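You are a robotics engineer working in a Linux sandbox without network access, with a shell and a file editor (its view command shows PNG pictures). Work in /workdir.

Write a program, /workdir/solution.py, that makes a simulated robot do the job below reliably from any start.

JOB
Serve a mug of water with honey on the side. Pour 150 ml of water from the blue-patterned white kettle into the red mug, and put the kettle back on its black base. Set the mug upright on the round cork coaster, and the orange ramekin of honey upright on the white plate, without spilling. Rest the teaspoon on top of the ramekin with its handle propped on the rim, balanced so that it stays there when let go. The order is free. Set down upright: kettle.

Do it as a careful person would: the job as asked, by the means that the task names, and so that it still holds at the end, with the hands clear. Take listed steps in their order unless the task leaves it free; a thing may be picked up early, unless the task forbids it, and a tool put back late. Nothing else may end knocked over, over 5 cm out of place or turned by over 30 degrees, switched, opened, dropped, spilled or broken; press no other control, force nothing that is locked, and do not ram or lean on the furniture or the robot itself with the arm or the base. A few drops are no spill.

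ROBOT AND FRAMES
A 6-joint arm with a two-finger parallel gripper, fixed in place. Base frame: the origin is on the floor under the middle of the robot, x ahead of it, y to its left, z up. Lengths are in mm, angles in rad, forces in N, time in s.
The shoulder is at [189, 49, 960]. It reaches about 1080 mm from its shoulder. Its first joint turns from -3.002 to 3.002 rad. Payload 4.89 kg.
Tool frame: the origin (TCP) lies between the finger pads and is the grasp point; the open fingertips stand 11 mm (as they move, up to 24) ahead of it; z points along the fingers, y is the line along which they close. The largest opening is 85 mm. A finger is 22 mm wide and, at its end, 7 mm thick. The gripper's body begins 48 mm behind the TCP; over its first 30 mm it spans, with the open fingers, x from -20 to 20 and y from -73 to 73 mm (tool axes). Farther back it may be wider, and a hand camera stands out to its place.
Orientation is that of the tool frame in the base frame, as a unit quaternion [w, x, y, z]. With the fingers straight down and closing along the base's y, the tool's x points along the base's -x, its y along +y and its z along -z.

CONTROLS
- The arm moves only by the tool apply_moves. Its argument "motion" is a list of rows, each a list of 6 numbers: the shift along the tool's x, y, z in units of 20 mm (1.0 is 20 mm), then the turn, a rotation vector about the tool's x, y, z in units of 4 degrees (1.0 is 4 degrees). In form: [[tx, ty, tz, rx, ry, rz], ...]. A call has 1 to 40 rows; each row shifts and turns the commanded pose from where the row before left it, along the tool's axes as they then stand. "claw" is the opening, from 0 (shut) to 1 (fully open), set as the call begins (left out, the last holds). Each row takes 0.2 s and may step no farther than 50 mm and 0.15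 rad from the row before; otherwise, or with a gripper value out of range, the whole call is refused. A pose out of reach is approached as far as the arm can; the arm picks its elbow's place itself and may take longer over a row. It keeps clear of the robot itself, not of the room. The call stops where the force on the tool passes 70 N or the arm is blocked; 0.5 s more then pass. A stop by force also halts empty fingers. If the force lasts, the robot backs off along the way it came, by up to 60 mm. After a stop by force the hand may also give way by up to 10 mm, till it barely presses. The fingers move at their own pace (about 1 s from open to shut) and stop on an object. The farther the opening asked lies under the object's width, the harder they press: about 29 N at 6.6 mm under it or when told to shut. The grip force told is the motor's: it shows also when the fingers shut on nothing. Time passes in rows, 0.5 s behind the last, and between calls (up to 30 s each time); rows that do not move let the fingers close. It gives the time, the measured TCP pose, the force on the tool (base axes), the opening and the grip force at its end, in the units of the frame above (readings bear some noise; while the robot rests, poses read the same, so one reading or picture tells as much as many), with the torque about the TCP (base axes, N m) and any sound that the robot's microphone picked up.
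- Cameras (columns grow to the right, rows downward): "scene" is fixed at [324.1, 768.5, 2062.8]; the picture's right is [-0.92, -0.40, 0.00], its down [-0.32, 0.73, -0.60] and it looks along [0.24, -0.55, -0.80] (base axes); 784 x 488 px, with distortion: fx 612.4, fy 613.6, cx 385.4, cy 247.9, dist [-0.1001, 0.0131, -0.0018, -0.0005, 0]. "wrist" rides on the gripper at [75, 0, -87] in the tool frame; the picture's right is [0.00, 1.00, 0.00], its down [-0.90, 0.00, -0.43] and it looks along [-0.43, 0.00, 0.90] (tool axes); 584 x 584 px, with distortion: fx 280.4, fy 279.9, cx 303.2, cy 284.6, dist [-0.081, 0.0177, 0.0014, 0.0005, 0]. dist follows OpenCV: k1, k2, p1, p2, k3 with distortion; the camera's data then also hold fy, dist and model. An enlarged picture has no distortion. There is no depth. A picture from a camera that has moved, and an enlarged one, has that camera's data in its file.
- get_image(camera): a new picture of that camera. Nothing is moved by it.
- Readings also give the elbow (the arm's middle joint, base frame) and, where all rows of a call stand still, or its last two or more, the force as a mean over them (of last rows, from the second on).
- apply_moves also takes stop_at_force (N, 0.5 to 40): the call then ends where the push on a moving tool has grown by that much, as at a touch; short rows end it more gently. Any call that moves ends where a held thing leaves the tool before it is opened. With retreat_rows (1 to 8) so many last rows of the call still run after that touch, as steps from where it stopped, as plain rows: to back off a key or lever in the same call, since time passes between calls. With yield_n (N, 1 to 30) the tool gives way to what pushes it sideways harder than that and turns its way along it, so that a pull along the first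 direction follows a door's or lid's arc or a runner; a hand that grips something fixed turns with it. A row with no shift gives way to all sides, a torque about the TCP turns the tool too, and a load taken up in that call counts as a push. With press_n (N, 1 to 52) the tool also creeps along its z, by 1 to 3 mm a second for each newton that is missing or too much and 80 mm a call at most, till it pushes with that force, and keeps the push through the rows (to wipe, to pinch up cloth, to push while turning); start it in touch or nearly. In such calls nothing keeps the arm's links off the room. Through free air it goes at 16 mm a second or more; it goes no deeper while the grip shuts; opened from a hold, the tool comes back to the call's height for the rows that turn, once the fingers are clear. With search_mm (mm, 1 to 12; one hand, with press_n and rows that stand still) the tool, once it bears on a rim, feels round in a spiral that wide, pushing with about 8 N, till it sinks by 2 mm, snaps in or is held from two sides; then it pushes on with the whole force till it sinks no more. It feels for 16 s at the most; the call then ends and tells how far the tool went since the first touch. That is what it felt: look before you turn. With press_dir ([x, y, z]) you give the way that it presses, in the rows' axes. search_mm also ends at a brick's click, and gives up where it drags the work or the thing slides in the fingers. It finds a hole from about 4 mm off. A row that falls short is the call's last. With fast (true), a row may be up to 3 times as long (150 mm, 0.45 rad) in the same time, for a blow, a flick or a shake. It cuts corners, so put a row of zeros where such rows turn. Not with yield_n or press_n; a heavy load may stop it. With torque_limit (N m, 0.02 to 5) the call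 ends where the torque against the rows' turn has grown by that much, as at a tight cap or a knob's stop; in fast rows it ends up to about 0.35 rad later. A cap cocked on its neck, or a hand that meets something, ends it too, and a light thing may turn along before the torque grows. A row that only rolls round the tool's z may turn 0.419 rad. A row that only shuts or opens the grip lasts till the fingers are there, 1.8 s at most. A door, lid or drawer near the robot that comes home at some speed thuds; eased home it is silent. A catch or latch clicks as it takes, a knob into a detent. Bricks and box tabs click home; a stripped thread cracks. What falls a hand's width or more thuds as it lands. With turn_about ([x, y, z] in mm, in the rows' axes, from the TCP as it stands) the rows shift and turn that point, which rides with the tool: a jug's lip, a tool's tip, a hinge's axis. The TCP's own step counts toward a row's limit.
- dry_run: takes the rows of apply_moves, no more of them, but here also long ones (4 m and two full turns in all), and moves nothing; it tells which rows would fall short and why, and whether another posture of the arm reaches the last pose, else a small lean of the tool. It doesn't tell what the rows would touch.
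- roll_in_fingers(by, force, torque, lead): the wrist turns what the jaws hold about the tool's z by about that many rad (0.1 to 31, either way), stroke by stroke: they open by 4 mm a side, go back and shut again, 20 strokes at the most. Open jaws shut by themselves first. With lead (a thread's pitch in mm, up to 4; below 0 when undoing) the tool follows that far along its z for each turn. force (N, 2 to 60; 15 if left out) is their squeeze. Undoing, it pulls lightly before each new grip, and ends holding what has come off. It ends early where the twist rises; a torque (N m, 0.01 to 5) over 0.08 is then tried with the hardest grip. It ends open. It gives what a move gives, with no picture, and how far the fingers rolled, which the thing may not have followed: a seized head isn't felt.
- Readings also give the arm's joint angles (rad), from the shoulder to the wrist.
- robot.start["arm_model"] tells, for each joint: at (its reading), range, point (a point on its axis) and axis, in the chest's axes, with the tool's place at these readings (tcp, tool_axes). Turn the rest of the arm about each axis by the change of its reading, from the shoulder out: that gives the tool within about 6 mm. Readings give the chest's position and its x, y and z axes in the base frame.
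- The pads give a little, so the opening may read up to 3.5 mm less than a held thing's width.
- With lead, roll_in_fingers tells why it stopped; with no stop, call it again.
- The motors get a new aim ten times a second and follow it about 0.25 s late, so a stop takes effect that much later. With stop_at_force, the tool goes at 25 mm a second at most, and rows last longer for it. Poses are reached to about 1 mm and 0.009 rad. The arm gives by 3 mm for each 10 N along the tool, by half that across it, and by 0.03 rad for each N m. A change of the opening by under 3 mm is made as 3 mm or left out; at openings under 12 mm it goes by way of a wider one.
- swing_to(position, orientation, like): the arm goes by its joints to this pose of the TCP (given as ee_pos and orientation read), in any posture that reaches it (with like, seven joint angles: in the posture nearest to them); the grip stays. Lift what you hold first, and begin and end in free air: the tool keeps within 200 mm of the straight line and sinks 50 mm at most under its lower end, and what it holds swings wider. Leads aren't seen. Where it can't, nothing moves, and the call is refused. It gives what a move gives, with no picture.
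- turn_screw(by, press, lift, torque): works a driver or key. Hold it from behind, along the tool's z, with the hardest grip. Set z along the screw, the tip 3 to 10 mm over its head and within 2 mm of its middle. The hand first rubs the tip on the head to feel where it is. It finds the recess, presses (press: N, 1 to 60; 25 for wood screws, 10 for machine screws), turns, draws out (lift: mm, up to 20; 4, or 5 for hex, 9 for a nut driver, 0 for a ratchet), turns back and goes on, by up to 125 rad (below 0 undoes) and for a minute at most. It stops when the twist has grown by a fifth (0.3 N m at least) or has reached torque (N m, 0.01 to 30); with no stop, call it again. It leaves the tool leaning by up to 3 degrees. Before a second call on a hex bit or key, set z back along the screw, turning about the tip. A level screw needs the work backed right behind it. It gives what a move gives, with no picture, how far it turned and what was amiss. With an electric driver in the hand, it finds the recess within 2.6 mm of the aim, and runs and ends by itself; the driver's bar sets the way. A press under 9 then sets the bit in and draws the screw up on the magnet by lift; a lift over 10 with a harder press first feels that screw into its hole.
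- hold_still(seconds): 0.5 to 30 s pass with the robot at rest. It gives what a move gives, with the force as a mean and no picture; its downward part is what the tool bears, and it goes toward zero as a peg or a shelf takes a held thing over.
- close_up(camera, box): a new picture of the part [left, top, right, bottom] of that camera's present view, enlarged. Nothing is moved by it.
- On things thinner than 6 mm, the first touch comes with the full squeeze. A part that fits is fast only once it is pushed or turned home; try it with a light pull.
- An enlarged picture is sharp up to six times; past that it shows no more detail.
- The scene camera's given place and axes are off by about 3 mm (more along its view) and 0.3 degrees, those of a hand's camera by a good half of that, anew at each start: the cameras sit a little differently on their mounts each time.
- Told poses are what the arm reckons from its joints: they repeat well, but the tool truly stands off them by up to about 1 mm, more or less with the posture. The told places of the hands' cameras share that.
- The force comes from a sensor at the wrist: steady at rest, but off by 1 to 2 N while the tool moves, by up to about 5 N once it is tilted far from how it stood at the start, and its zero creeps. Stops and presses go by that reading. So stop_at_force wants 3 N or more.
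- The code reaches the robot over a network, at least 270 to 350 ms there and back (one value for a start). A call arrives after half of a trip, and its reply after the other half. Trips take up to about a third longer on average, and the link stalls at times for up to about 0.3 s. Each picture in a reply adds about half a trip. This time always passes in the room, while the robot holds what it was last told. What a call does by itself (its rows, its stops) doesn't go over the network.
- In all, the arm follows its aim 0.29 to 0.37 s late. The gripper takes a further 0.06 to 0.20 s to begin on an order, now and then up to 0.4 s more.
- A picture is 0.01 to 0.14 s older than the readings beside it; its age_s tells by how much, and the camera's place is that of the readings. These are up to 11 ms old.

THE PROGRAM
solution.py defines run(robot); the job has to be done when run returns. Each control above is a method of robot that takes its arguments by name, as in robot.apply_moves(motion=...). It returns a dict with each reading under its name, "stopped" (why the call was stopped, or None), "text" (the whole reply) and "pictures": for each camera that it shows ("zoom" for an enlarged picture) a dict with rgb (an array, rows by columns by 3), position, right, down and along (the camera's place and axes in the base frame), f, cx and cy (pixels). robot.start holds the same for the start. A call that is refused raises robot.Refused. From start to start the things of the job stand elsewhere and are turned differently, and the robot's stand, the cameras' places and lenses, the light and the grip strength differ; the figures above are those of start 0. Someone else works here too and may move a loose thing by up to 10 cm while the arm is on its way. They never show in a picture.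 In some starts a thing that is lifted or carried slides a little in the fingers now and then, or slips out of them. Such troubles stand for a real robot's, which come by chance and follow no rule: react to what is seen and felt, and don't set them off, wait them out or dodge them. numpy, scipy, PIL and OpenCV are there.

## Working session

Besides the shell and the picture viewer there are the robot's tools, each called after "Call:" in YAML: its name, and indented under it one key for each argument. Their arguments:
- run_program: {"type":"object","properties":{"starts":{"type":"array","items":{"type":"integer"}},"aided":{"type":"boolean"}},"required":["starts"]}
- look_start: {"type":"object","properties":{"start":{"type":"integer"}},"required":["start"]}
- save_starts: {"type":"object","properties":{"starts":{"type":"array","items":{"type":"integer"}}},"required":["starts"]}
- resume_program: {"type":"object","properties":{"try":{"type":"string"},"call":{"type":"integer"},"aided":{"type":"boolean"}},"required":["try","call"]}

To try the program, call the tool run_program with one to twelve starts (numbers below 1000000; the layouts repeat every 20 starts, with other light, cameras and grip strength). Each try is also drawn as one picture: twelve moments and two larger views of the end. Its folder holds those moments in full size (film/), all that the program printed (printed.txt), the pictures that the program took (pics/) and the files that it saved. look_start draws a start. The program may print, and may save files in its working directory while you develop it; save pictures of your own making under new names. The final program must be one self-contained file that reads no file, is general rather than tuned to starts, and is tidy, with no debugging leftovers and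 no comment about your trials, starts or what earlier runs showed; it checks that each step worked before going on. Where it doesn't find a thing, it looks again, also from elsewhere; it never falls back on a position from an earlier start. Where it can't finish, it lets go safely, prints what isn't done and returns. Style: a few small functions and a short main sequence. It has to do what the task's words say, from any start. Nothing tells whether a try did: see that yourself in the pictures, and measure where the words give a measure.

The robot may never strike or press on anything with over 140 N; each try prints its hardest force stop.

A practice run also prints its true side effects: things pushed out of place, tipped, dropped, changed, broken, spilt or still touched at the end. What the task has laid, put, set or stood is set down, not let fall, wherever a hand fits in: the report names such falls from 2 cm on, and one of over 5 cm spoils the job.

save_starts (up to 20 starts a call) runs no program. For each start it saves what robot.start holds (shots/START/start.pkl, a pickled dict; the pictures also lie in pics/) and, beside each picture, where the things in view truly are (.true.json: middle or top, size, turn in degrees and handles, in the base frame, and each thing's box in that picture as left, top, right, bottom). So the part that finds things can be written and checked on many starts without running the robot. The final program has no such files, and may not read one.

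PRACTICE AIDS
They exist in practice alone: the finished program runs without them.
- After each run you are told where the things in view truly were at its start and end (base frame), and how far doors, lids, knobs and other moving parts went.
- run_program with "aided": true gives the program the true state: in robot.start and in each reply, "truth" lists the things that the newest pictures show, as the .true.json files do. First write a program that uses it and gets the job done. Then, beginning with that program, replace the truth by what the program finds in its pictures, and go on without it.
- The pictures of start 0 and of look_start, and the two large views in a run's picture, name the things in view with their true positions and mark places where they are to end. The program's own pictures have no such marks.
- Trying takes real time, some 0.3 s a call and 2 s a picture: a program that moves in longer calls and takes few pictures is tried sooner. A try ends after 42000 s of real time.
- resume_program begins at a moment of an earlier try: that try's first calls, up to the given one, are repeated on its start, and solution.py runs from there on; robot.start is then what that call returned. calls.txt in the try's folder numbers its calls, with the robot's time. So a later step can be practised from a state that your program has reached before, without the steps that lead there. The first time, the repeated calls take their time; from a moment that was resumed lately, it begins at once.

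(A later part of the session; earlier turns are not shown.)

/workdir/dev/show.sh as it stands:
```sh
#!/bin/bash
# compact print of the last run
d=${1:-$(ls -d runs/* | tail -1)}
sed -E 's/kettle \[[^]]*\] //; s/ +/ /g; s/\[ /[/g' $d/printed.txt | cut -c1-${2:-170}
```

Call:
run_program:
  starts: [1,2,3,4,5,7,10,14]
  aided: true

```text
start 1: the program ran to its end; ended at 256 s after 125 calls; force stops 0; side effects: none; picture: runs/015_start1/film.png
truly, at the start (base frame, mm): ceramic kettle middle [1064.0, -75.0, 1020.0], turned -143.0 degrees; mug middle [684.0, 39.0, 962.0], turned -11.0 degrees; cork coaster middle [504.0, 11.0, 918.0], turned -83.0 degrees; ramekin middle [608.0, -105.0, 936.0], turned 168.0 degrees; side plate middle [751.0, -360.0, 927.0], turned -81.0 degrees; teaspoon middle [578.0, -237.0, 919.0], turned 23.0 degrees; cake fork middle [467.0, 142.0, 919.0], turned -45.0 degrees
truly, at the end (base frame, mm): ceramic kettle middle [1065.0, -75.0, 1020.0], turned -141.0 degrees; mug middle [521.0, 12.0, 967.0], turned -10.0 degrees; cork coaster middle [504.0, 11.0, 918.0], turned -83.0 degrees; ramekin middle [754.0, -359.0, 941.0], turned 92.0 degrees; side plate middle [751.0, -360.0, 927.0], turned -81.0 degrees; teaspoon middle [754.0, -369.0, 965.0], turned 2.0 degrees; cake fork middle [467.0, 142.0, 919.0], turned -45.0 degrees
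truly, parts that move: kettle lid turns from 0 (shut) to 82 (open) degrees: -0 at the start, -0 to -0 on the way, -0 at the end; sink light switch turns from 0 (shut) to 40 (open) degrees: 40 at the start, 40 to 40 on the way, 40 at the end; pan drawer slides from 0 (shut) to 450 (open) mm: 0 at the start, 0 to 0 on the way, 0 at the end; kettle switch turns from 0 (shut) to 14 (open) degrees: -0 at the start, -0 to -0 on the way, 0 at the end
 err [-0.1  1.9  0. ] dyaw 3.4 tilt 0
 91 184.9 spot mug 6 score 0.87 [736.2 268.9 915. ] err [1.5 1.6 0. ] dyaw -3.4 tilt 0
 93 188.9     apply_moves  None [721.9, 305.1, 1004.4] F [-0.4, 0.2, 0.3] gap 30.5 0.1 []
 94 191.4     apply_moves  None [721.7, 304.9, 1004.8] F [-0.4, -1.2, 1.1] gap 6.5 34.8 []
 95 193.2 == carry_to ['coaster']
 97 197.6 spot coaster 10 score 1.00 [504.2  13.1 915. ] err [0.2 2.1 0. ] tilt 0
 98 200.2 == set_down []
 99 203.6     apply_moves STOP stopped in row 13: the force on the tool changed by as much as was asked; the commanded pose now lies on the row's line, as far along as the tool got [502.6, 51.9, 1012.0] F [0.2, 0.1, -2.2] gap 6.5 35.1 []
103 209.4 spot coaster 12 score 0.45 [502.4  13.1 915. ] err [-1.6  2.1  0. ] tilt 0
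103 209.4 spot mug 25 score 0.98 [504.2  16.9 921. ] err [2.4 1.5 0. ] dyaw 13.1 tilt 0
103 209.4 lies_on mug coaster True
103 209.4 == serve ['ramekin', 'plate']
105 213.4 spot plate 12 score 0.92 [ 751.4 -357.3  915. ] err [0.4 2.7 0. ] tilt 0
105 213.4 spot ramekin 25 score 0.90 [ 754.9 -356.1  920. ] err [0.9 2.9 0. ] tilt 0
105 213.4 lies_on ramekin plate True
105 213.4 == serve ['spoon', 'ramekin']
107 215.3 spot ramekin 140 score 0.94 [ 754.8 -356.   920. ] err [0.8 3.  0. ] tilt 0
107 215.3 == pick_up ['spoon']
109 217.8 spot spoon 140 score 0.58 [ 578.8 -233.4  915. ] err [0.8 3.6 0. ] dyaw 0.0 tilt 0
111 221.3 spot spoon 6 score 0.71 [ 579.3 -235.4  915. ] err [1.3 1.6 0. ] dyaw 0.0 tilt 0
112 224.4     apply_moves  None [572.4, -220.6, 950.8] F [0.1, -0.3, 0.7] gap 20.0 0.0 []
113 227.3     apply_moves STOP stopped in row 10: the force on the tool changed by as much as was asked; the commanded pose now lies on the row's line, as far along as the tool got [572.4, -220.4, 939.4] F [-0.1, 0.1, 0.9] gap 20.0 0.2 []
115 230.9     apply_moves  None [572.3, -220.4, 941.0] F [0.3, -0.2, 0.5] gap 6.5 34.4 []
116 233.6 == carry_to ['ramekin']
118 237.0 spot ramekin 10 score 0.87 [ 755.1 -356.6  920. ] err [1.1 2.4 0. ] tilt 0
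119 239.3 == set_down []
120 244.1     apply_moves STOP stopped in row 20: the force on the tool changed by as much as was asked; the commanded pose now lies on the row's line, as far along as the tool got [754.8, -351.0, 987.3] F [0.3, -0.4, 1.2] gap 6.5 33.5 []
124 252.6 spot ramekin 12 score 0.76 [ 754.9 -356.3  920. ] err [0.9 2.7 0. ] tilt 0
124 252.6 spot spoon 25 score 0.65 [ 756.4 -365.8  961. ] err [2.4 3.2 0. ] dyaw 1.0 tilt 0
124 252.6 lies_on spoon ramekin True
Done

start 2: the program ran to its end; ended at 369 s after 189 calls; force stops 0; side effects: none; picture: runs/015_start2/film.png
truly, at the start (base frame, mm): ceramic kettle middle [1064.0, -4.0, 1020.0], turned -143.0 degrees; mug middle [739.0, 342.0, 962.0], turned 26.0 degrees; cork coaster middle [542.0, 3.0, 918.0], turned 44.0 degrees; ramekin middle [713.0, 144.0, 936.0], turned -50.0 degrees; side plate middle [698.0, -387.0, 927.0], turned 38.0 degrees; teaspoon middle [680.0, -206.0, 919.0], turned -61.0 degrees; cake fork middle [467.0, 212.0, 919.0], turned -45.0 degrees
truly, at the end (base frame, mm): ceramic kettle middle [1066.0, -5.0, 1020.0], turned -146.0 degrees; mug middle [559.0, 4.0, 968.0], turned 0.0 degrees; cork coaster middle [542.0, 3.0, 918.0], turned 44.0 degrees; ramekin middle [696.0, -386.0, 941.0], turned -36.0 degrees; side plate middle [698.0, -387.0, 927.0], turned 38.0 degrees; teaspoon middle [686.0, -391.0, 965.0], turned -62.0 degrees; cake fork middle [467.0, 212.0, 919.0], turned -45.0 degrees
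truly, parts that move: sink light switch turns from 0 (shut) to 40 (open) degrees: 40 at the start, 40 to 40 on the way, 40 at the end; kettle lid turns from 0 (shut) to 82 (open) degrees: -0 at the start, -0 to -0 on the way, -0 at the end; kettle switch turns from 0 (shut) to 14 (open) degrees: -0 at the start, -0 to -0 on the way, 0 at the end; faucet spout turns from -35 (shut) to 70 (open) degrees: 0 at the start, 0 to 0 on the way, 0 at the end; faucet lever turns from 0 (shut) to 50 (open) degrees: -0 at the start, -0 to -0 on the way, -0 at the end
.35 None truth [686.0, -391.0, 965.0]
136 265.3 spot spoon 140 score 0.40 None truth [686.0, -391.0, 965.0]
138 268.5 spot spoon 140 score 0.49 None truth [686.0, -391.0, 965.0]
140 271.8 spot spoon 140 score 0.37 None truth [686.0, -391.0, 965.0]
142 275.2 spot spoon 140 score 0.17 None truth [686.0, -391.0, 965.0]
144 279.0 spot spoon 140 score 0.45 None truth [686.0, -391.0, 965.0]
146 284.8 spot spoon 140 score 0.37 None truth [686.0, -391.0, 965.0]
148 287.9 spot spoon 140 score 0.28 None truth [686.0, -391.0, 965.0]
Trouble: the spoon is not to be seen
148 287.9 == serve ['spoon', 'ramekin']
150 294.2 spot ramekin 12 score 0.79 [ 695.6 -384.9  920. ] err [-0.4  1.1  0. ] tilt 0
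150 294.2 spot spoon 25 score 0.35 None truth [686.0, -391.0, 965.0]
150 294.2 lies_on spoon ramekin False
152 297.4 spot ramekin 140 score 0.84 [ 696.1 -386.3  920. ] err [ 0.1 -0.3  0. ] tilt 0
152 297.4 == pick_up ['spoon']
154 299.1 spot spoon 140 score 0.36 None truth [686.0, -391.0, 965.0]
156 302.3 spot spoon 140 score 0.38 None truth [686.0, -391.0, 965.0]
158 305.5 spot spoon 140 score 0.48 None truth [686.0, -391.0, 965.0]
160 308.6 spot spoon 140 score 0.39 None truth [686.0, -391.0, 965.0]
162 311.9 spot spoon 140 score 0.18 None truth [686.0, -391.0, 965.0]
164 316.5 spot spoon 140 score 0.46 None truth [686.0, -391.0, 965.0]
166 322.5 spot spoon 140 score 0.38 None truth [686.0, -391.0, 965.0]
168 325.6 spot spoon 140 score 0.25 None truth [686.0, -391.0, 965.0]
Trouble: the spoon is not to be seen
168 325.6 == serve ['spoon', 'ramekin']
170 331.8 spot ramekin 12 score 0.77 [ 695.4 -385.   920. ] err [-0.6  1.   0. ] tilt 0
170 331.8 spot spoon 25 score 0.36 None truth [686.0, -391.0, 965.0]
170 331.8 lies_on spoon ramekin False
172 334.9 spot ramekin 140 score 0.84 [ 695.9 -386.1  920. ] err [-0.1 -0.1  0. ] tilt 0
172 334.9 == pick_up ['spoon']
174 336.6 spot spoon 140 score 0.36 None truth [686.0, -391.0, 965.0]
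176 339.9 spot spoon 140 score 0.41 None truth [686.0, -391.0, 965.0]
178 343.2 spot spoon 140 score 0.49 None truth [686.0, -391.0, 965.0]
180 346.4 spot spoon 140 score 0.38 None truth [686.0, -391.0, 965.0]
182 349.7 spot spoon 140 score 0.18 None truth [686.0, -391.0, 965.0]
184 354.2 spot spoon 140 score 0.42 None truth [686.0, -391.0, 965.0]
186 360.2 spot spoon 140 score 0.39 None truth [686.0, -391.0, 965.0]
188 364.1 spot spoon 140 score 0.30 None truth [686.0, -391.0, 965.0]
Trouble: the spoon is not to be seen
Not done: spoon on the ramekin

start 3: the program ran to its end; ended at 245 s after 125 calls; force stops 0; side effects: none; picture: runs/015_start3/film.png
truly, at the start (base frame, mm): ceramic kettle middle [1028.0, 31.0, 1020.0], turned -143.0 degrees; mug middle [748.0, 219.0, 962.0], turned 59.0 degrees; cork coaster middle [501.0, 190.0, 918.0], turned -30.0 degrees; ramekin middle [822.0, -69.0, 936.0], turned -131.0 degrees; side plate middle [609.0, -276.0, 927.0], turned 149.0 degrees; teaspoon middle [467.0, -14.0, 919.0], turned -81.0 degrees; cake fork middle [431.0, 248.0, 919.0], turned -45.0 degrees
truly, at the end (base frame, mm): ceramic kettle middle [1030.0, 31.0, 1020.0], turned -142.0 degrees; mug middle [510.0, 205.0, 968.0], turned 67.0 degrees; cork coaster middle [501.0, 190.0, 918.0], turned -30.0 degrees; ramekin middle [604.0, -280.0, 941.0], turned 176.0 degrees; side plate middle [609.0, -276.0, 927.0], turned 149.0 degrees; teaspoon middle [595.0, -276.0, 965.0], turned -117.0 degrees; cake fork middle [431.0, 248.0, 919.0], turned -45.0 degrees
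truly, parts that move: kettle lid turns from 0 (shut) to 82 (open) degrees: -0 at the start, -0 to -0 on the way, -0 at the end; sink light switch turns from 0 (shut) to 40 (open) degrees: 40 at the start, 40 to 40 on the way, 40 at the end; kettle switch turns from 0 (shut) to 14 (open) degrees: -0 at the start, -0 to -0 on the way, 0 at the end; pan drawer slides from 0 (shut) to 450 (open) mm: 0 at the start, 0 to 0 on the way, 0 at the end
w -15.2 tilt 0
 91 181.7     apply_moves  None [721.0, 331.4, 1003.6] F [0.0, -0.1, 0.5] gap 30.0 0.1 []
 92 184.1     apply_moves  None [720.9, 331.5, 1003.9] F [-0.1, 0.8, 1.3] gap 6.0 20.4 []
 93 185.8 == carry_to ['coaster']
 95 188.6 spot coaster 10 score 0.91 [500.8 189.2 915. ] err [-0.2 -0.8  0. ] tilt 0
 96 191.3 == set_down []
 97 194.7     apply_moves STOP stopped in row 13: the force on the tool changed by as much as was asked; the commanded pose now lies on the row's line, as far along as the tool got [516.1, 154.7, 1011.1] F [0.1, 0.3, -2.0] gap 6.0 20.7 []
101 200.3 spot coaster 12 score 0.50 [500.4 187.8 915. ] err [-0.6 -2.2  0. ] tilt 0
101 200.3 spot mug 25 score 1.00 [501.9 186.  921. ] err [-0.5 -1.   0. ] dyaw -5.6 tilt 0
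101 200.3 lies_on mug coaster True
101 200.3 == serve ['ramekin', 'plate']
103 204.4 spot plate 12 score 0.93 [ 607.6 -277.1  915. ] err [-1.4 -1.1  0. ] tilt 0
103 204.4 spot ramekin 25 score 1.00 [ 603.3 -281.3  920. ] err [-0.7 -1.3  0. ] tilt 0
103 204.4 lies_on ramekin plate True
103 204.4 == serve ['spoon', 'ramekin']
105 206.1 spot ramekin 140 score 1.00 [ 603.3 -281.2  920. ] err [-0.7 -1.2  0. ] tilt 0
105 206.1 == pick_up ['spoon']
107 208.6 spot spoon 140 score 0.72 [466.1 -16.  915. ] err [-0.9 -2.   0. ] dyaw -0.5 tilt 0
109 211.0 spot spoon 30 score 0.59 [467.1 -15.5 915. ] err [ 0.1 -1.5  0. ] dyaw 0.0 tilt 0
111 213.3 spot spoon 6 score 0.75 [465.6 -15.5 915. ] err [-1.4 -1.5  0. ] dyaw -0.5 tilt 0
112 216.5     apply_moves  None [481.6, -13.3, 949.3] F [0.1, 0.5, 0.7] gap 20.0 0.1 []
113 219.1     apply_moves STOP stopped in row 9: the force on the tool changed by as much as was asked; the commanded pose now lies on the row's line, as far along as the tool got [481.6, -13.3, 939.0] F [0.4, 0.3, 0.6] gap 20.0 0.0 []
115 222.5     apply_moves  None [481.5, -13.2, 940.9] F [0.2, 0.0, 0.4] gap 6.4 20.2 []
116 225.2 == carry_to ['ramekin']
118 229.2 spot ramekin 10 score 0.98 [ 602.9 -281.2  920. ] err [-1.1 -1.2  0. ] tilt 0
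119 231.3 == set_down []
120 236.2     apply_moves STOP stopped in row 20: the force on the tool changed by as much as was asked; the commanded pose now lies on the row's line, as far along as the tool got [607.7, -282.9, 987.0] F [0.4, 0.4, 0.9] gap 6.4 20.1 []
124 242.0 spot ramekin 12 score 0.85 [ 603.2 -281.3  920. ] err [-0.8 -1.3  0. ] tilt 0
124 242.0 spot spoon 25 score 0.57 [ 594.2 -277.8  961. ] err [-0.8 -1.8  0. ] dyaw 0.0 tilt 0
124 242.0 lies_on spoon ramekin True
Done

start 4: the program ran to its end; ended at 267 s after 137 calls; force stops 0; side effects: none; picture: runs/015_start4/film.png
truly, at the start (base frame, mm): ceramic kettle middle [1099.0, -39.0, 1020.0], turned -143.0 degrees; mug middle [754.0, 113.0, 962.0], turned 64.0 degrees; cork coaster middle [579.0, 148.0, 918.0], turned -46.0 degrees; ramekin middle [800.0, -96.0, 936.0], turned 78.0 degrees; side plate middle [757.0, -323.0, 927.0], turned -17.0 degrees; teaspoon middle [503.0, -149.0, 919.0], turned -150.0 degrees
truly, at the end (base frame, mm): ceramic kettle middle [1100.0, -42.0, 1020.0], turned -137.0 degrees; mug middle [583.0, 166.0, 967.0], turned 84.0 degrees; cork coaster middle [579.0, 148.0, 918.0], turned -46.0 degrees; ramekin middle [756.0, -327.0, 941.0], turned 60.0 degrees; side plate middle [757.0, -323.0, 927.0], turned -17.0 degrees; teaspoon middle [748.0, -334.0, 965.0], turned -55.0 degrees; cake fork middle [502.0, 177.0, 919.0], turned -45.0 degrees
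truly, parts that move: kettle lid turns from 0 (shut) to 82 (open) degrees: -0 at the start, -0 to -0 on the way, -0 at the end; sink light switch turns from 0 (shut) to 40 (open) degrees: 40 at the start, 40 to 40 on the way, 40 at the end; kettle switch turns from 0 (shut) to 14 (open) degrees: -0 at the start, -0 to -0 on the way, 0 at the end; pan drawer slides from 0 (shut) to 450 (open) mm: 0 at the start, 0 to 0 on the way, 0 at the end
1.0 tilt 0
103 195.4     apply_moves  None [816.5, 198.6, 1003.8] F [0.1, 0.8, 0.5] gap 29.6 0.1 []
104 197.8     apply_moves  None [816.7, 199.2, 1004.4] F [0.6, 1.6, 1.2] gap 6.4 26.9 []
105 199.6 == carry_to ['coaster']
107 202.4 spot coaster 10 score 0.83 [580.9 149.3 915. ] err [1.9 1.3 0. ] tilt 0
108 205.2 == set_down []
109 208.5     apply_moves STOP stopped in row 13: the force on the tool changed by as much as was asked; the commanded pose now lies on the row's line, as far along as the tool got [590.8, 112.5, 1011.4] F [0.7, 0.1, -2.3] gap 6.4 26.6 []
113 214.3 spot coaster 12 score 0.52 [580.5 147.7 915. ] err [ 1.5 -0.3  0. ] tilt 0
113 214.3 spot mug 25 score 1.00 [582.1 147.  921. ] err [1.1 0.4 0. ] dyaw 0.7 tilt 0
113 214.3 lies_on mug coaster True
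113 214.3 == serve ['ramekin', 'plate']
115 218.9 spot plate 12 score 0.82 [ 757.4 -323.2  915. ] err [ 0.4 -0.2  0. ] tilt 0
115 218.9 spot ramekin 25 score 0.93 [ 755.9 -327.5  920. ] err [-0.1 -0.5  0. ] tilt 0
115 218.9 lies_on ramekin plate True
115 218.9 == serve ['spoon', 'ramekin']
117 222.2 spot ramekin 140 score 1.00 [ 755.8 -328.2  920. ] err [-0.2 -1.2  0. ] tilt 0
117 222.2 == pick_up ['spoon']
119 225.3 spot spoon 140 score 0.73 [ 504.2 -150.2  915. ] err [ 1.2 -1.2  0. ] dyaw 0.0 tilt 0
121 227.8 spot spoon 30 score 0.59 [ 505.2 -150.2  915. ] err [ 2.2 -1.2  0. ] dyaw -1.0 tilt 0
123 231.0 spot spoon 6 score 0.65 [ 503.2 -149.7  915. ] err [ 0.2 -0.7  0. ] dyaw -0.5 tilt 0
124 234.2     apply_moves  None [511.3, -163.3, 950.0] F [0.2, -0.2, 0.6] gap 20.0 0.0 []
125 237.2     apply_moves STOP stopped in row 10: the force on the tool changed by as much as was asked; the commanded pose now lies on the row's line, as far along as the tool got [511.1, -163.1, 938.8] F [1.1, -0.6, 1.0] gap 20.0 0.1 []
127 240.8     apply_moves  None [511.2, -163.3, 941.1] F [0.9, 0.0, 0.1] gap 6.4 26.3 []
128 243.6 == carry_to ['ramekin']
130 247.9 spot ramekin 10 score 0.96 [ 757.2 -326.5  920. ] err [1.2 0.5 0. ] tilt 0
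131 250.0 == set_down []
132 254.8     apply_moves STOP stopped in row 20: the force on the tool changed by as much as was asked; the commanded pose now lies on the row's line, as far along as the tool got [762.1, -324.1, 987.2] F [1.2, -0.8, 2.0] gap 6.4 25.7 []
136 263.4 spot ramekin 12 score 0.88 [ 755.7 -328.1  920. ] err [-0.3 -1.1  0. ] tilt 0
136 263.4 spot spoon 25 score 0.66 [ 749.2 -334.6  961. ] err [ 1.2 -0.6  0. ] dyaw 0.0 tilt 0
136 263.4 lies_on spoon ramekin True
Done

start 5: the program ran to its end; ended at 354 s after 180 calls; force stops 0; side effects: teaspoon lies in ramekin, not on its rim; picture: runs/015_start5/film.png
truly, at the start (base frame, mm): ceramic kettle middle [1099.0, -39.0, 1020.0], turned -143.0 degrees; mug middle [780.0, 183.0, 962.0], turned 54.0 degrees; cork coaster middle [602.0, 26.0, 918.0], turned -145.0 degrees; ramekin middle [783.0, -131.0, 936.0], turned -86.0 degrees; side plate middle [659.0, -335.0, 927.0], turned 56.0 degrees; teaspoon middle [571.0, -143.0, 919.0], turned 60.0 degrees
truly, at the end (base frame, mm): ceramic kettle middle [1103.0, -41.0, 1020.0], turned -137.0 degrees; mug middle [616.0, 39.0, 967.0], turned 45.0 degrees; kettle base top [1105.0, -35.0, 932.0], turned -135.0 degrees; cork coaster middle [602.0, 26.0, 918.0], turned -145.0 degrees; ramekin middle [658.0, -339.0, 941.0], turned -105.0 degrees; side plate middle [659.0, -335.0, 927.0], turned 56.0 degrees; teaspoon middle [571.0, -143.0, 919.0], turned 60.0 degrees; cake fork middle [502.0, 177.0, 919.0], turned -45.0 degrees
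truly, parts that move: kettle lid turns from 0 (shut) to 82 (open) degrees: -0 at the start, -0 to -0 on the way, -0 at the end; sink light switch turns from 0 (shut) to 40 (open) degrees: 40 at the start, 40 to 40 on the way, 40 at the end; kettle switch turns from 0 (shut) to 14 (open) degrees: -0 at the start, -0 to -0 on the way, -0 at the end; faucet spout turns from -35 (shut) to 70 (open) degrees: 0 at the start, 0 to 0 on the way, 0 at the end; faucet lever turns from 0 (shut) to 50 (open) degrees: -0 at the start, -0 to -0 on the way, -0 at the end
71.0, -143.0, 919.0]
123 230.7 spot spoon 140 score 0.32 None truth [571.0, -143.0, 919.0]
125 234.1 spot spoon 140 score 0.26 None truth [571.0, -143.0, 919.0]
127 238.4 spot spoon 140 score 0.51 None truth [571.0, -143.0, 919.0]
129 244.8 spot spoon 140 score 0.30 None truth [571.0, -143.0, 919.0]
131 247.8 spot spoon 140 score 0.31 None truth [571.0, -143.0, 919.0]
Trouble: the spoon is not to be seen
131 247.8 == serve ['spoon', 'ramekin']
133 253.4 spot ramekin 140 score 1.00 [ 657.5 -340.2  920. ] err [-0.5 -1.2  0. ] tilt 0
133 253.4 == pick_up ['spoon']
135 256.6 spot spoon 140 score 0.40 None truth [571.0, -143.0, 919.0]
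137 260.0 spot spoon 140 score 0.41 None truth [571.0, -143.0, 919.0]
139 262.9 spot spoon 140 score 0.28 None truth [571.0, -143.0, 919.0]
141 266.2 spot spoon 140 score 0.31 None truth [571.0, -143.0, 919.0]
143 270.0 spot spoon 140 score 0.46 None truth [571.0, -143.0, 919.0]
145 275.9 spot spoon 140 score 0.31 None truth [571.0, -143.0, 919.0]
147 278.9 spot spoon 140 score 0.28 None truth [571.0, -143.0, 919.0]
Trouble: the spoon is not to be seen
147 278.9 == serve ['spoon', 'ramekin']
149 284.3 spot ramekin 140 score 1.00 [ 657.5 -340.3  920. ] err [-0.5 -1.3  0. ] tilt 0
149 284.3 == pick_up ['spoon']
151 287.7 spot spoon 140 score 0.39 None truth [571.0, -143.0, 919.0]
153 291.7 spot spoon 140 score 0.43 None truth [571.0, -143.0, 919.0]
155 295.8 spot spoon 140 score 0.27 None truth [571.0, -143.0, 919.0]
157 299.2 spot spoon 140 score 0.30 None truth [571.0, -143.0, 919.0]
159 304.3 spot spoon 140 score 0.46 None truth [571.0, -143.0, 919.0]
161 311.2 spot spoon 140 score 0.27 None truth [571.0, -143.0, 919.0]
163 315.0 spot spoon 140 score 0.30 None truth [571.0, -143.0, 919.0]
Trouble: the spoon is not to be seen
163 315.0 == serve ['spoon', 'ramekin']
165 321.4 spot ramekin 140 score 1.00 [ 657.5 -340.1  920. ] err [-0.5 -1.1  0. ] tilt 0
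165 321.4 == pick_up ['spoon']
167 324.7 spot spoon 140 score 0.39 None truth [571.0, -143.0, 919.0]
169 328.8 spot spoon 140 score 0.42 None truth [571.0, -143.0, 919.0]
171 332.0 spot spoon 140 score 0.29 None truth [571.0, -143.0, 919.0]
173 335.3 spot spoon 140 score 0.29 None truth [571.0, -143.0, 919.0]
175 340.5 spot spoon 140 score 0.50 None truth [571.0, -143.0, 919.0]
177 346.6 spot spoon 140 score 0.32 None truth [571.0, -143.0, 919.0]
179 349.6 spot spoon 140 score 0.34 None truth [571.0, -143.0, 919.0]
Trouble: the spoon is not to be seen
Not done: spoon on the ramekin

start 7: the program ran to its end; ended at 283 s after 140 calls; force stops 0; side effects: none; picture: runs/015_start7/film.png
truly, at the start (base frame, mm): ceramic kettle middle [1099.0, -40.0, 1020.0], turned -143.0 degrees; mug middle [854.0, 227.0, 962.0], turned 104.0 degrees; cork coaster middle [673.0, 6.0, 918.0], turned -171.0 degrees; ramekin middle [547.0, -1.0, 936.0], turned 128.0 degrees; side plate middle [667.0, -334.0, 927.0], turned 52.0 degrees; teaspoon middle [449.0, -214.0, 919.0], turned 22.0 degrees; faucet spout middle [428.0, -722.0, 1248.0], turned to 0.0 degrees (shut -35.0, open 70.0)
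truly, at the end (base frame, mm): ceramic kettle middle [1100.0, -42.0, 1020.0], turned -143.0 degrees; mug middle [683.0, 21.0, 967.0], turned 67.0 degrees; cork coaster middle [673.0, 6.0, 918.0], turned -171.0 degrees; ramekin middle [664.0, -337.0, 941.0], turned 98.0 degrees; side plate middle [667.0, -334.0, 927.0], turned 52.0 degrees; teaspoon middle [666.0, -348.0, 965.0], turned 1.0 degrees; cake fork middle [502.0, 177.0, 919.0], turned -45.0 degrees
truly, parts that move: faucet spout turns from -35 (shut) to 70 (open) degrees: 0 at the start, 0 to 0 on the way, 0 at the end; kettle lid turns from 0 (shut) to 82 (open) degrees: -0 at the start, -0 to -0 on the way, -0 at the end; sink light switch turns from 0 (shut) to 40 (open) degrees: 40 at the start, 40 to 40 on the way, 40 at the end; kettle switch turns from 0 (shut) to 14 (open) degrees: -0 at the start, -0 to -0 on the way, 0 at the end
.7  0.5  0. ] dyaw 0.5 tilt 0
106 214.5     apply_moves  None [782.2, 260.0, 1004.1] F [-1.6, 0.6, -0.3] gap 30.0 0.1 []
107 217.0     apply_moves  None [781.9, 260.5, 1005.1] F [-0.2, -0.2, 2.1] gap 6.3 20.4 []
108 218.8 == carry_to ['coaster']
110 221.7 spot coaster 10 score 0.91 [674.4   7.7 915. ] err [1.4 1.7 0. ] tilt 0
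111 224.6 == set_down []
112 228.1     apply_moves STOP stopped in row 13: the force on the tool changed by as much as was asked; the commanded pose now lies on the row's line, as far along as the tool got [675.6, -30.9, 1012.0] F [-0.6, 0.2, -2.2] gap 6.3 20.7 []
116 234.1 spot coaster 12 score 0.50 [673.9   6.8 915. ] err [0.9 0.8 0. ] tilt 0
116 234.1 spot mug 25 score 1.00 [675.3   5.2 921. ] err [-0.1  2.2  0. ] dyaw 2.9 tilt 0
116 234.1 lies_on mug coaster True
116 234.1 == serve ['ramekin', 'plate']
118 237.7 spot plate 12 score 0.92 [ 667.8 -333.6  915. ] err [0.8 0.4 0. ] tilt 0
118 237.7 spot ramekin 25 score 1.00 [ 664.9 -335.9  920. ] err [0.9 1.1 0. ] tilt 0
118 237.7 lies_on ramekin plate True
118 237.7 == serve ['spoon', 'ramekin']
120 239.6 spot ramekin 140 score 1.00 [ 665.  -335.8  920. ] err [1.  1.2 0. ] tilt 0
120 239.6 == pick_up ['spoon']
122 242.2 spot spoon 140 score 0.56 [ 451.7 -213.8  915. ] err [2.7 0.2 0. ] dyaw -0.5 tilt 0
124 245.1 spot spoon 30 score 0.55 [ 450.7 -212.8  915. ] err [1.7 1.2 0. ] dyaw 1.5 tilt 0
126 248.2 spot spoon 6 score 0.62 [ 450.7 -213.8  915. ] err [1.7 0.2 0. ] dyaw 1.5 tilt 0
127 251.6     apply_moves  None [444.5, -199.1, 949.7] F [-0.1, 0.7, 0.4] gap 20.1 0.0 []
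128 254.4     apply_moves STOP stopped in row 9: the force on the tool changed by as much as was asked; the commanded pose now lies on the row's line, as far along as the tool got [444.7, -199.1, 939.6] F [-0.4, 0.1, 0.7] gap 20.1 0.3 []
130 258.0     apply_moves  None [444.7, -199.1, 941.6] F [-0.8, 0.7, -0.5] gap 6.3 20.6 []
131 260.9 == carry_to ['ramekin']
133 264.6 spot ramekin 10 score 0.88 [ 664.7 -336.9  920. ] err [0.7 0.1 0. ] tilt 0
134 267.1 == set_down []
135 272.1     apply_moves STOP stopped in row 20: the force on the tool changed by as much as was asked; the commanded pose now lies on the row's line, as far along as the tool got [665.9, -332.0, 987.6] F [-0.9, 0.7, 0.5] gap 6.3 20.2 []
139 278.9 spot ramekin 12 score 0.85 [ 665.1 -336.1  920. ] err [1.1 0.9 0. ] tilt 0
139 278.9 spot spoon 25 score 0.59 [ 666.6 -347.6  961. ] err [0.6 0.4 0. ] dyaw 0.0 tilt 0
139 278.9 lies_on spoon ramekin True
Done

start 10: the program ran to its end; ended at 302 s after 149 calls; force stops 0; side effects: none; picture: runs/015_start10/film.png
truly, at the start (base frame, mm): ceramic kettle middle [1064.0, 67.0, 1020.0], turned -143.0 degrees; mug middle [775.0, 251.0, 962.0], turned 156.0 degrees; cork coaster middle [590.0, 216.0, 918.0], turned 43.0 degrees; ramekin middle [492.0, -58.0, 936.0], turned 92.0 degrees; side plate middle [692.0, -290.0, 927.0], turned 83.0 degrees; teaspoon middle [734.0, -106.0, 919.0], turned 33.0 degrees; cake fork middle [467.0, 283.0, 919.0], turned -45.0 degrees
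truly, at the end (base frame, mm): ceramic kettle middle [1066.0, 65.0, 1020.0], turned -142.0 degrees; mug middle [574.0, 224.0, 968.0], turned 160.0 degrees; cork coaster middle [590.0, 217.0, 918.0], turned 43.0 degrees; ramekin middle [693.0, -294.0, 941.0], turned 107.0 degrees; side plate middle [692.0, -290.0, 927.0], turned 83.0 degrees; teaspoon middle [704.0, -286.0, 965.0], turned 125.0 degrees; cake fork middle [467.0, 283.0, 919.0], turned -45.0 degrees
truly, parts that move: kettle lid turns from 0 (shut) to 82 (open) degrees: -0 at the start, -0 to -0 on the way, -0 at the end; sink light switch turns from 0 (shut) to 40 (open) degrees: 40 at the start, 40 to 40 on the way, 40 at the end; kettle switch turns from 0 (shut) to 14 (open) degrees: -0 at the start, -0 to -0 on the way, 0 at the end
 tilt 0
103 209.1 lies_on ramekin plate True
103 209.1 == serve ['spoon', 'ramekin']
105 210.9 spot ramekin 140 score 1.00 [ 694.9 -294.4  920. ] err [ 1.9 -0.4  0. ] tilt 0
105 210.9 == pick_up ['spoon']
107 214.0 spot spoon 140 score 0.42 None truth [734.0, -106.0, 919.0]
109 217.4 spot spoon 140 score 0.47 None truth [734.0, -106.0, 919.0]
111 220.7 spot spoon 140 score 0.29 None truth [734.0, -106.0, 919.0]
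113 224.9 spot spoon 140 score 0.71 [ 736.4 -106.8  915. ] err [ 2.4 -0.8  0. ] dyaw 0.5 tilt 0
115 228.4 spot spoon 30 score 0.51 None truth [734.0, -106.0, 919.0]
117 231.6 spot spoon 140 score 0.44 None truth [734.0, -106.0, 919.0]
119 237.7 spot spoon 140 score 0.32 None truth [734.0, -106.0, 919.0]
121 240.8 spot spoon 140 score 0.26 None truth [734.0, -106.0, 919.0]
Trouble: the spoon is not to be seen
121 240.8 == serve ['spoon', 'ramekin']
123 246.9 spot ramekin 140 score 0.96 [ 694.1 -293.9  920. ] err [1.1 0.1 0. ] tilt 0
123 246.9 == pick_up ['spoon']
125 249.7 spot spoon 140 score 0.42 None truth [734.0, -106.0, 919.0]
127 253.1 spot spoon 140 score 0.47 None truth [734.0, -106.0, 919.0]
129 256.3 spot spoon 140 score 0.32 None truth [734.0, -106.0, 919.0]
131 260.6 spot spoon 140 score 0.72 [ 735.9 -106.8  915. ] err [ 1.9 -0.8  0. ] dyaw 0.5 tilt 0
133 264.2 spot spoon 30 score 0.53 [ 737.4 -105.8  915. ] err [3.4 0.2 0. ] dyaw 1.5 tilt 0
135 267.6 spot spoon 6 score 0.72 [ 733.9 -104.8  915. ] err [-0.1  1.2  0. ] dyaw 0.0 tilt 0
136 270.8     apply_moves  None [725.1, -91.5, 950.2] F [0.4, 0.0, -0.6] gap 20.1 0.1 []
137 273.6     apply_moves STOP stopped in row 10: the force on the tool changed by as much as was asked; the commanded pose now lies on the row's line, as far along as the tool got [725.0, -92.0, 939.1] F [0.4, -0.3, 0.4] gap 20.1 0.0 []
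139 277.3     apply_moves  None [725.4, -91.8, 941.0] F [0.3, -0.4, -0.4] gap 6.3 29.4 []
140 280.1 == carry_to ['ramekin']
142 284.4 spot ramekin 10 score 0.87 [ 694.6 -292.4  920. ] err [1.6 1.6 0. ] tilt 0
143 286.7 == set_down []
144 291.6     apply_moves STOP stopped in row 20: the force on the tool changed by as much as was asked; the commanded pose now lies on the row's line, as far along as the tool got [690.7, -295.5, 987.2] F [0.3, 0.0, 0.3] gap 6.3 28.9 []
148 298.7 spot ramekin 12 score 0.85 [ 694.9 -294.3  920. ] err [ 1.9 -0.3  0. ] tilt 0
148 298.7 spot spoon 25 score 0.70 [ 706.4 -286.8  961. ] err [ 2.4 -0.8  0. ] dyaw 0.0 tilt 0
148 298.7 lies_on spoon ramekin True
Done

start 14: the program ran to its end; ended at 181 s after 96 calls; force stops 0; side effects: none; picture: runs/015_start14/film.png
truly, at the start (base frame, mm): ceramic kettle middle [1099.0, 31.0, 1020.0], turned -143.0 degrees; mug middle [944.0, 334.0, 962.0], turned -175.0 degrees; cork coaster middle [689.0, 130.0, 918.0], turned -160.0 degrees; ramekin middle [835.0, 73.0, 936.0], turned 6.0 degrees; side plate middle [728.0, -334.0, 927.0], turned -122.0 degrees; teaspoon middle [586.0, -67.0, 919.0], turned -77.0 degrees
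truly, at the end (base frame, mm): ceramic kettle middle [1099.0, 31.0, 1020.0], turned -143.0 degrees; mug middle [1009.0, 331.0, 962.0], turned 179.0 degrees; cork coaster middle [689.0, 130.0, 918.0], turned -160.0 degrees; ramekin middle [727.0, -338.0, 941.0], turned 3.0 degrees; side plate middle [728.0, -334.0, 927.0], turned -122.0 degrees; teaspoon middle [717.0, -344.0, 965.0], turned -57.0 degrees; cake fork middle [502.0, 248.0, 919.0], turned -45.0 degrees
truly, parts that move: sink light switch turns from 0 (shut) to 40 (open) degrees: 40 at the start, 40 to 40 on the way, 40 at the end; kettle lid turns from 0 (shut) to 82 (open) degrees: -0 at the start, -0 to -0 on the way, -0 at the end; faucet spout turns from -35 (shut) to 70 (open) degrees: 0 at the start, 0 to 0 on the way, 0 at the end; kettle switch turns from 0 (shut) to 14 (open) degrees: -0 at the start, -0 to -0 on the way, -0 at the end
', 'coaster']
 64 116.2 spot coaster 140 score 0.96 [689.2 128.2 915. ] err [ 0.2 -1.8  0. ] tilt 0
 64 116.2 == pick_up ['mug']
 66 119.6 spot mug 140 score 0.90 [1027.4  330.   915. ] err [-1.1 -0.7  0. ] dyaw -0.2 tilt 0
Trouble: there is no clear way
 66 119.6 == serve ['mug', 'coaster']
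 68 123.1 spot coaster 140 score 0.97 [689.2 128.3 915. ] err [ 0.2 -1.7  0. ] tilt 0
 68 123.1 == pick_up ['mug']
 70 126.6 spot mug 140 score 0.90 [1026.8  329.8  915. ] err [-1.7 -0.8  0. ] dyaw -0.1 tilt 0
Trouble: there is no clear way
 70 126.6 == serve ['mug', 'coaster']
 72 130.1 spot coaster 140 score 0.95 [689.  128.6 915. ] err [ 0.  -1.4  0. ] tilt 0
 72 130.1 == pick_up ['mug']
 74 133.6 spot mug 140 score 0.93 [1027.2  329.8  915. ] err [-1.3 -0.8  0. ] dyaw -0.3 tilt 0
Trouble: there is no clear way
 74 133.6 == serve ['ramekin', 'plate']
 76 139.6 spot plate 12 score 0.93 [ 725.5 -333.9  915. ] err [-2.5  0.1  0. ] tilt 0
 76 139.6 spot ramekin 25 score 0.92 [ 726.1 -337.4  920. ] err [-0.9  0.6  0. ] tilt 0
 76 139.6 lies_on ramekin plate True
 76 139.6 == serve ['spoon', 'ramekin']
 78 142.1 spot ramekin 140 score 1.00 [ 726.1 -337.7  920. ] err [-0.9  0.3  0. ] tilt 0
 78 142.1 == pick_up ['spoon']
 80 145.3 spot spoon 140 score 0.54 [587.  -67.9 915. ] err [ 1.  -0.9  0. ] dyaw 0.0 tilt 0
 82 148.3 spot spoon 6 score 0.77 [587.  -67.9 915. ] err [ 1.  -0.9  0. ] dyaw 0.0 tilt 0
 83 151.6     apply_moves  None [603.0, -63.9, 950.8] F [0.1, 0.2, 0.8] gap 19.9 0.0 []
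 84 154.5     apply_moves STOP stopped in row 10: the force on the tool changed by as much as was asked; the commanded pose now lies on the row's line, as far along as the tool got [602.8, -63.7, 939.5] F [-0.3, -0.5, 1.0] gap 19.9 0.0 []
 86 157.9     apply_moves  None [602.5, -63.8, 941.5] F [-0.4, -0.3, -0.2] gap 6.5 27.5 []
 87 160.8 == carry_to ['ramekin']
 89 164.5 spot ramekin 10 score 0.96 [ 727.1 -338.6  920. ] err [ 0.1 -0.6  0. ] tilt 0
 90 166.8 == set_down []
 91 171.8     apply_moves STOP stopped in row 21: the force on the tool changed by as much as was asked; the commanded pose now lies on the row's line, as far along as the tool got [730.8, -335.0, 987.7] F [-0.2, -0.6, 0.7] gap 6.5 27.6 []
 95 177.8 spot ramekin 12 score 0.83 [ 727.  -338.4  920. ] err [-0.  -0.4  0. ] tilt 0
 95 177.8 spot spoon 25 score 0.57 [ 717.5 -344.4  961. ] err [ 0.5 -0.4  0. ] dyaw 0.0 tilt 0
 95 177.8 lies_on spoon ramekin True
Not done: water in the mug, kettle on its base; mug on the coaster
```

```bash
cd /workdir; ls runs | tail -9
```

```text
014_start8
015_start1
015_start10
015_start14
015_start2
015_start3
015_start4
015_start5
015_start7
```

```bash
cd /workdir && for s in 5 1; do echo "--- $s"; dev/show.sh runs/015_start$s 200 | sed -n '/== take_kettle/,/== serve/p' | sed -E 's/stopped in row ([0-9]+): the force.*got/row \1/' | cut -c1-190; done
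```

```text
--- 5
 50 86.2 == take_kettle []
 52 90.2 spot_kettle None
 54 92.8 spot_kettle None
 56 96.1 spot_kettle None
 59 98.6 tilt 0.3 pitch -0.1 beta 1.3 tcp [-547.3 -2. 201.2] phi -90.1 psi 133.5 lean 30.3 gap 30.0 agree 0.89 err c [2.4 5.5 -1.4] h [-22.7 73.6 -1.5] tilt 0
 59 98.6 spot_kettle (array([1108. , -32.9, 931. ]), np.float64(37.3))
 63 113.8 load -326.4 roll 54.99 
 64 113.8 tilt 0.2 pitch -0.2 beta 37.1 tcp [-136.5 97.8 118.7] phi 55.2 psi 10.1 lean -0.5 gap 54.0 agree 0.95 err c [3.9 -3.1 -0.8] h [2.8 -4. -1.2] tilt 0
 66 118.7 apply_moves None [1009.6, -110.5, 1046.2] F [4.5, 1.4, 2.9] gap 54.0 0.1 []
 67 121.0 apply_moves None [1008.7, -111.3, 1044.5] F [0.5, -0.1, 3.0] gap 34.4 30.9 []
 69 127.2 load 1225.0 roll 55.36 
 70 127.2 tilt 2.0 pitch 0.6 beta 38.9 tcp [-122.7 1. 114. ] phi 55.0 psi 7.9 lean -1.7 gap 36.4 agree 0.94 err c [4.7 -3.5 -0.2] h [2.9 -3.9 -1.9] tilt 3
 72 131.1 tilt 21.0 pitch 21.0 beta 56.3 tcp [-122.8 1.3 113.5] phi 53.9 psi 4.6 lean -3.8 gap 36.4 agree 0.91 err c [3.8 -2.6 -2.1] h [2.7 -2.3 -1.2] tilt 21
 72 131.1 weight 1551
 72 131.1 == peek ['mug', 20.0, 225.0]
 74 139.9 tilt 20.0 pitch 19.9 beta 129.6 tcp [-122.7 1.3 113.4] phi 54.1 psi 4.8 lean -3.4 gap 36.4 agree 0.92 err c [1.2 2.4 -1.4] h [2.4 2.3 -1.4] tilt 20
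 75 139.9 spot mug 130 score 0.87 [778.7 298.2 915. ] err [-1.4 1.5 0. ] dyaw 4.2 tilt 0
 77 146.5 tilt 20.4 pitch 20.4 beta 97.8 tcp [-123.2 1.4 114. ] phi 53.6 psi 6.6 lean -2.9 gap 36.4 agree 0.89 err c [3.8 2.3 -1.9] h [3.1 0.9 -2.1] tilt 21
 77 146.5 == return_kettle []
 77 146.5 == right_kettle []
 79 149.8 tilt 3.7 pitch 0.4 beta 99.6 tcp [-122.9 2.1 111.8] phi 52.2 psi 5.4 lean -4.1 gap 36.8 agree 0.89 err c [2. 1.3 -1.9] h [4.4 1.3 -0.1] tilt 3
 79 149.8 == peek ['base', 0.0, 215.0]
 81 154.4 tilt 4.7 pitch 1.9 beta 78.7 tcp [-123.1 2.3 111.3] phi 50.6 psi 8.2 lean -4.2 gap 37.6 agree 0.89 err c [1.1 -0.1 -1.9] h [5.2 -1.4 -0. ] tilt 3
 82 154.4 spot base 130 score 0.45 [1105.3 -33.3 915. ] err [0.3 1.7 0. ] tilt 0
 84 160.7 tilt 4.7 pitch 0.8 beta 39.5 tcp [-122.8 1.5 110.6] phi 50.8 psi 9.3 lean -3.6 gap 38.0 agree 0.92 err c [3.2 -1.6 -1.1] h [4. -3.9 -0.6] tilt 4
 86 163.6 tilt 3.5 pitch 0.5 beta 40.2 tcp [-122.1 1.1 112.1] phi 50.5 psi 8.7 lean -4.6 gap 38.4 agree 0.89 err c [3.8 -2.6 -1.2] h [4.1 -3.6 -0.3] tilt 3
 86 163.6 == set_down []
 87 168.2 apply_moves STOP row 13 [1019.8, -120.5, 1041.5
 90 173.2 tilt 0.3 pitch -0.3 beta 42.9 tcp [-130.9 72.6 109.1] phi 50.5 psi 6.7 lean -1.4 gap 54.4 agree 0.96 err c [3.9 -2.5 -0.3] h [2.6 -3.7 -0.9] tilt 0
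 92 181.0 == measure []
 95 184.0 spot mug 8 score 1.00 [781.3 296.2 915. ] err [1.1 -0.4 0. ] dyaw -0.3 tilt 0
 95 184.0 WATER 0.0 view 58.1
 95 184.0 == serve ['mug', 'coaster']
--- 1
 44 81.9 == take_kettle []
 47 85.7 tilt 0.3 pitch 0.3 beta 1.2 tcp [-506.2 27.3 194.9] phi -89.5 psi 88.3 lean 29.7 gap 30.0 agree 0.96 err c [-6.3 8.7 3.3] h [-30.3 77.1 3.8] tilt 0
 47 85.7 spot_kettle (array([1063.8, -65.9, 931. ]), np.float64(37.2))
 51 100.6 load -113.2 roll 55.33 
 52 100.6 tilt 0.3 pitch -0.3 beta 37.2 tcp [-134. 97.9 115.5] phi 55.7 psi 4.8 lean 0.1 gap 54.0 agree 0.92 err c [-3. 5.1 1.5] h [-3. 4. 0.9] tilt 0
 54 105.5 apply_moves None [968.4, -137.6, 1047.2] F [4.2, -0.2, 0.8] gap 54.0 0.1 []
 55 107.9 apply_moves None [967.7, -137.4, 1045.7] F [2.3, -1.1, 1.0] gap 35.6 35.3 []
 57 114.1 load 1426.0 roll 54.90 
 58 114.1 tilt 3.0 pitch -2.6 beta 39.4 tcp [-121.3 2.9 114. ] phi 57.5 psi 3.2 lean -1.2 gap 35.6 agree 0.90 err c [-2.2 5.3 1.2] h [-2.8 3.7 0.9] tilt 3
 60 118.0 tilt 21.2 pitch 21.1 beta 55.4 tcp [-121.5 3.2 112.7] phi 56.3 psi 0.4 lean -3.1 gap 35.6 agree 0.90 err c [-4.7 4.2 0. ] h [-2. 2.7 2. ] tilt 20
 60 118.0 weight 1539
 60 118.0 == peek ['mug', 20.0, 225.0]
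 62 126.8 tilt 20.5 pitch 20.2 beta 134.4 tcp [-121.2 4.1 112.6] phi 56.3 psi -0.4 lean -3.2 gap 35.6 agree 0.89 err c [-5. -4.6 0.3] h [-1.5 -1.4 2.8] tilt 19
 63 126.8 spot mug 130 score 0.88 [732.9 265.4 915. ] err [-1.8 -1.9 0. ] dyaw 16.1 tilt 0
 65 133.5 tilt 19.6 pitch 19.6 beta 101.7 tcp [-121.6 3.1 112.7] phi 56.9 psi 2.9 lean -1.3 gap 35.6 agree 0.90 err c [-4.4 -0.2 1.3] h [-2.2 -0.3 2.7] tilt 19
 65 133.5 == return_kettle []
 65 133.5 == right_kettle []
 67 136.9 tilt 2.1 pitch -1.8 beta 101.6 tcp [-121.2 2.4 114. ] phi 57.4 psi 3.3 lean -1.2 gap 35.6 agree 0.90 err c [-3.2 -0.3 1.5] h [-3.6 -1.6 0.7] tilt 2
 67 136.9 == peek ['base', 0.0, 215.0]
 69 141.6 tilt 0.9 pitch -0.5 beta 82.6 tcp [-121.4 1.9 114.2] phi 57.2 psi 4.6 lean -0.7 gap 35.6 agree 0.92 err c [-3.1 1.5 2. ] h [-4.2 0.1 1.1] tilt 1
 70 141.6 spot base 130 score 0.52 [1064.8 -67.7 915. ] err [-4.2 2.3 0. ] tilt 0
 72 148.6 tilt 0.8 pitch -0.1 beta 36.8 tcp [-121.3 1.7 113.8] phi 57.3 psi 5.5 lean -0.1 gap 35.9 agree 0.93 err c [-1.6 3.7 1.7] h [-3.9 4.1 0.5] tilt 1
 74 151.3 tilt 1.4 pitch 1.0 beta 38.5 tcp [-121.3 2.1 113.1] phi 56.1 psi 3.6 lean -1.7 gap 35.9 agree 0.90 err c [-2.9 4.4 0.1] h [-3.5 4.2 1.2] tilt 1
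 76 153.5 tilt 1.2 pitch -0.1 beta 38.7 tcp [-121.3 1.4 113.7] phi 56.7 psi 3.4 lean -1.2 gap 35.9 agree 0.90 err c [-2.3 4.1 1.3] h [-3.9 4.2 1.1] tilt 1
 76 153.5 == set_down []
 77 158.0 apply_moves STOP row 12 [972.2, -141.6, 1044.8]
 80 163.4 tilt 0.4 pitch -0.4 beta 39.2 tcp [-125. 70.1 112.2] phi 56.9 psi 3.0 lean 0.1 gap 54.3 agree 0.95 err c [-2.5 5.1 1.9] h [-3.9 3.7 1.1] tilt 0
 82 171.5 == measure []
 85 174.4 spot mug 8 score 1.00 [735.1 270.3 915. ] err [0.4 3.1 0. ] dyaw 3.8 tilt 0
 85 174.4 WATER 0.0 view 57.8
 85 174.4 == serve ['mug', 'coaster']
```

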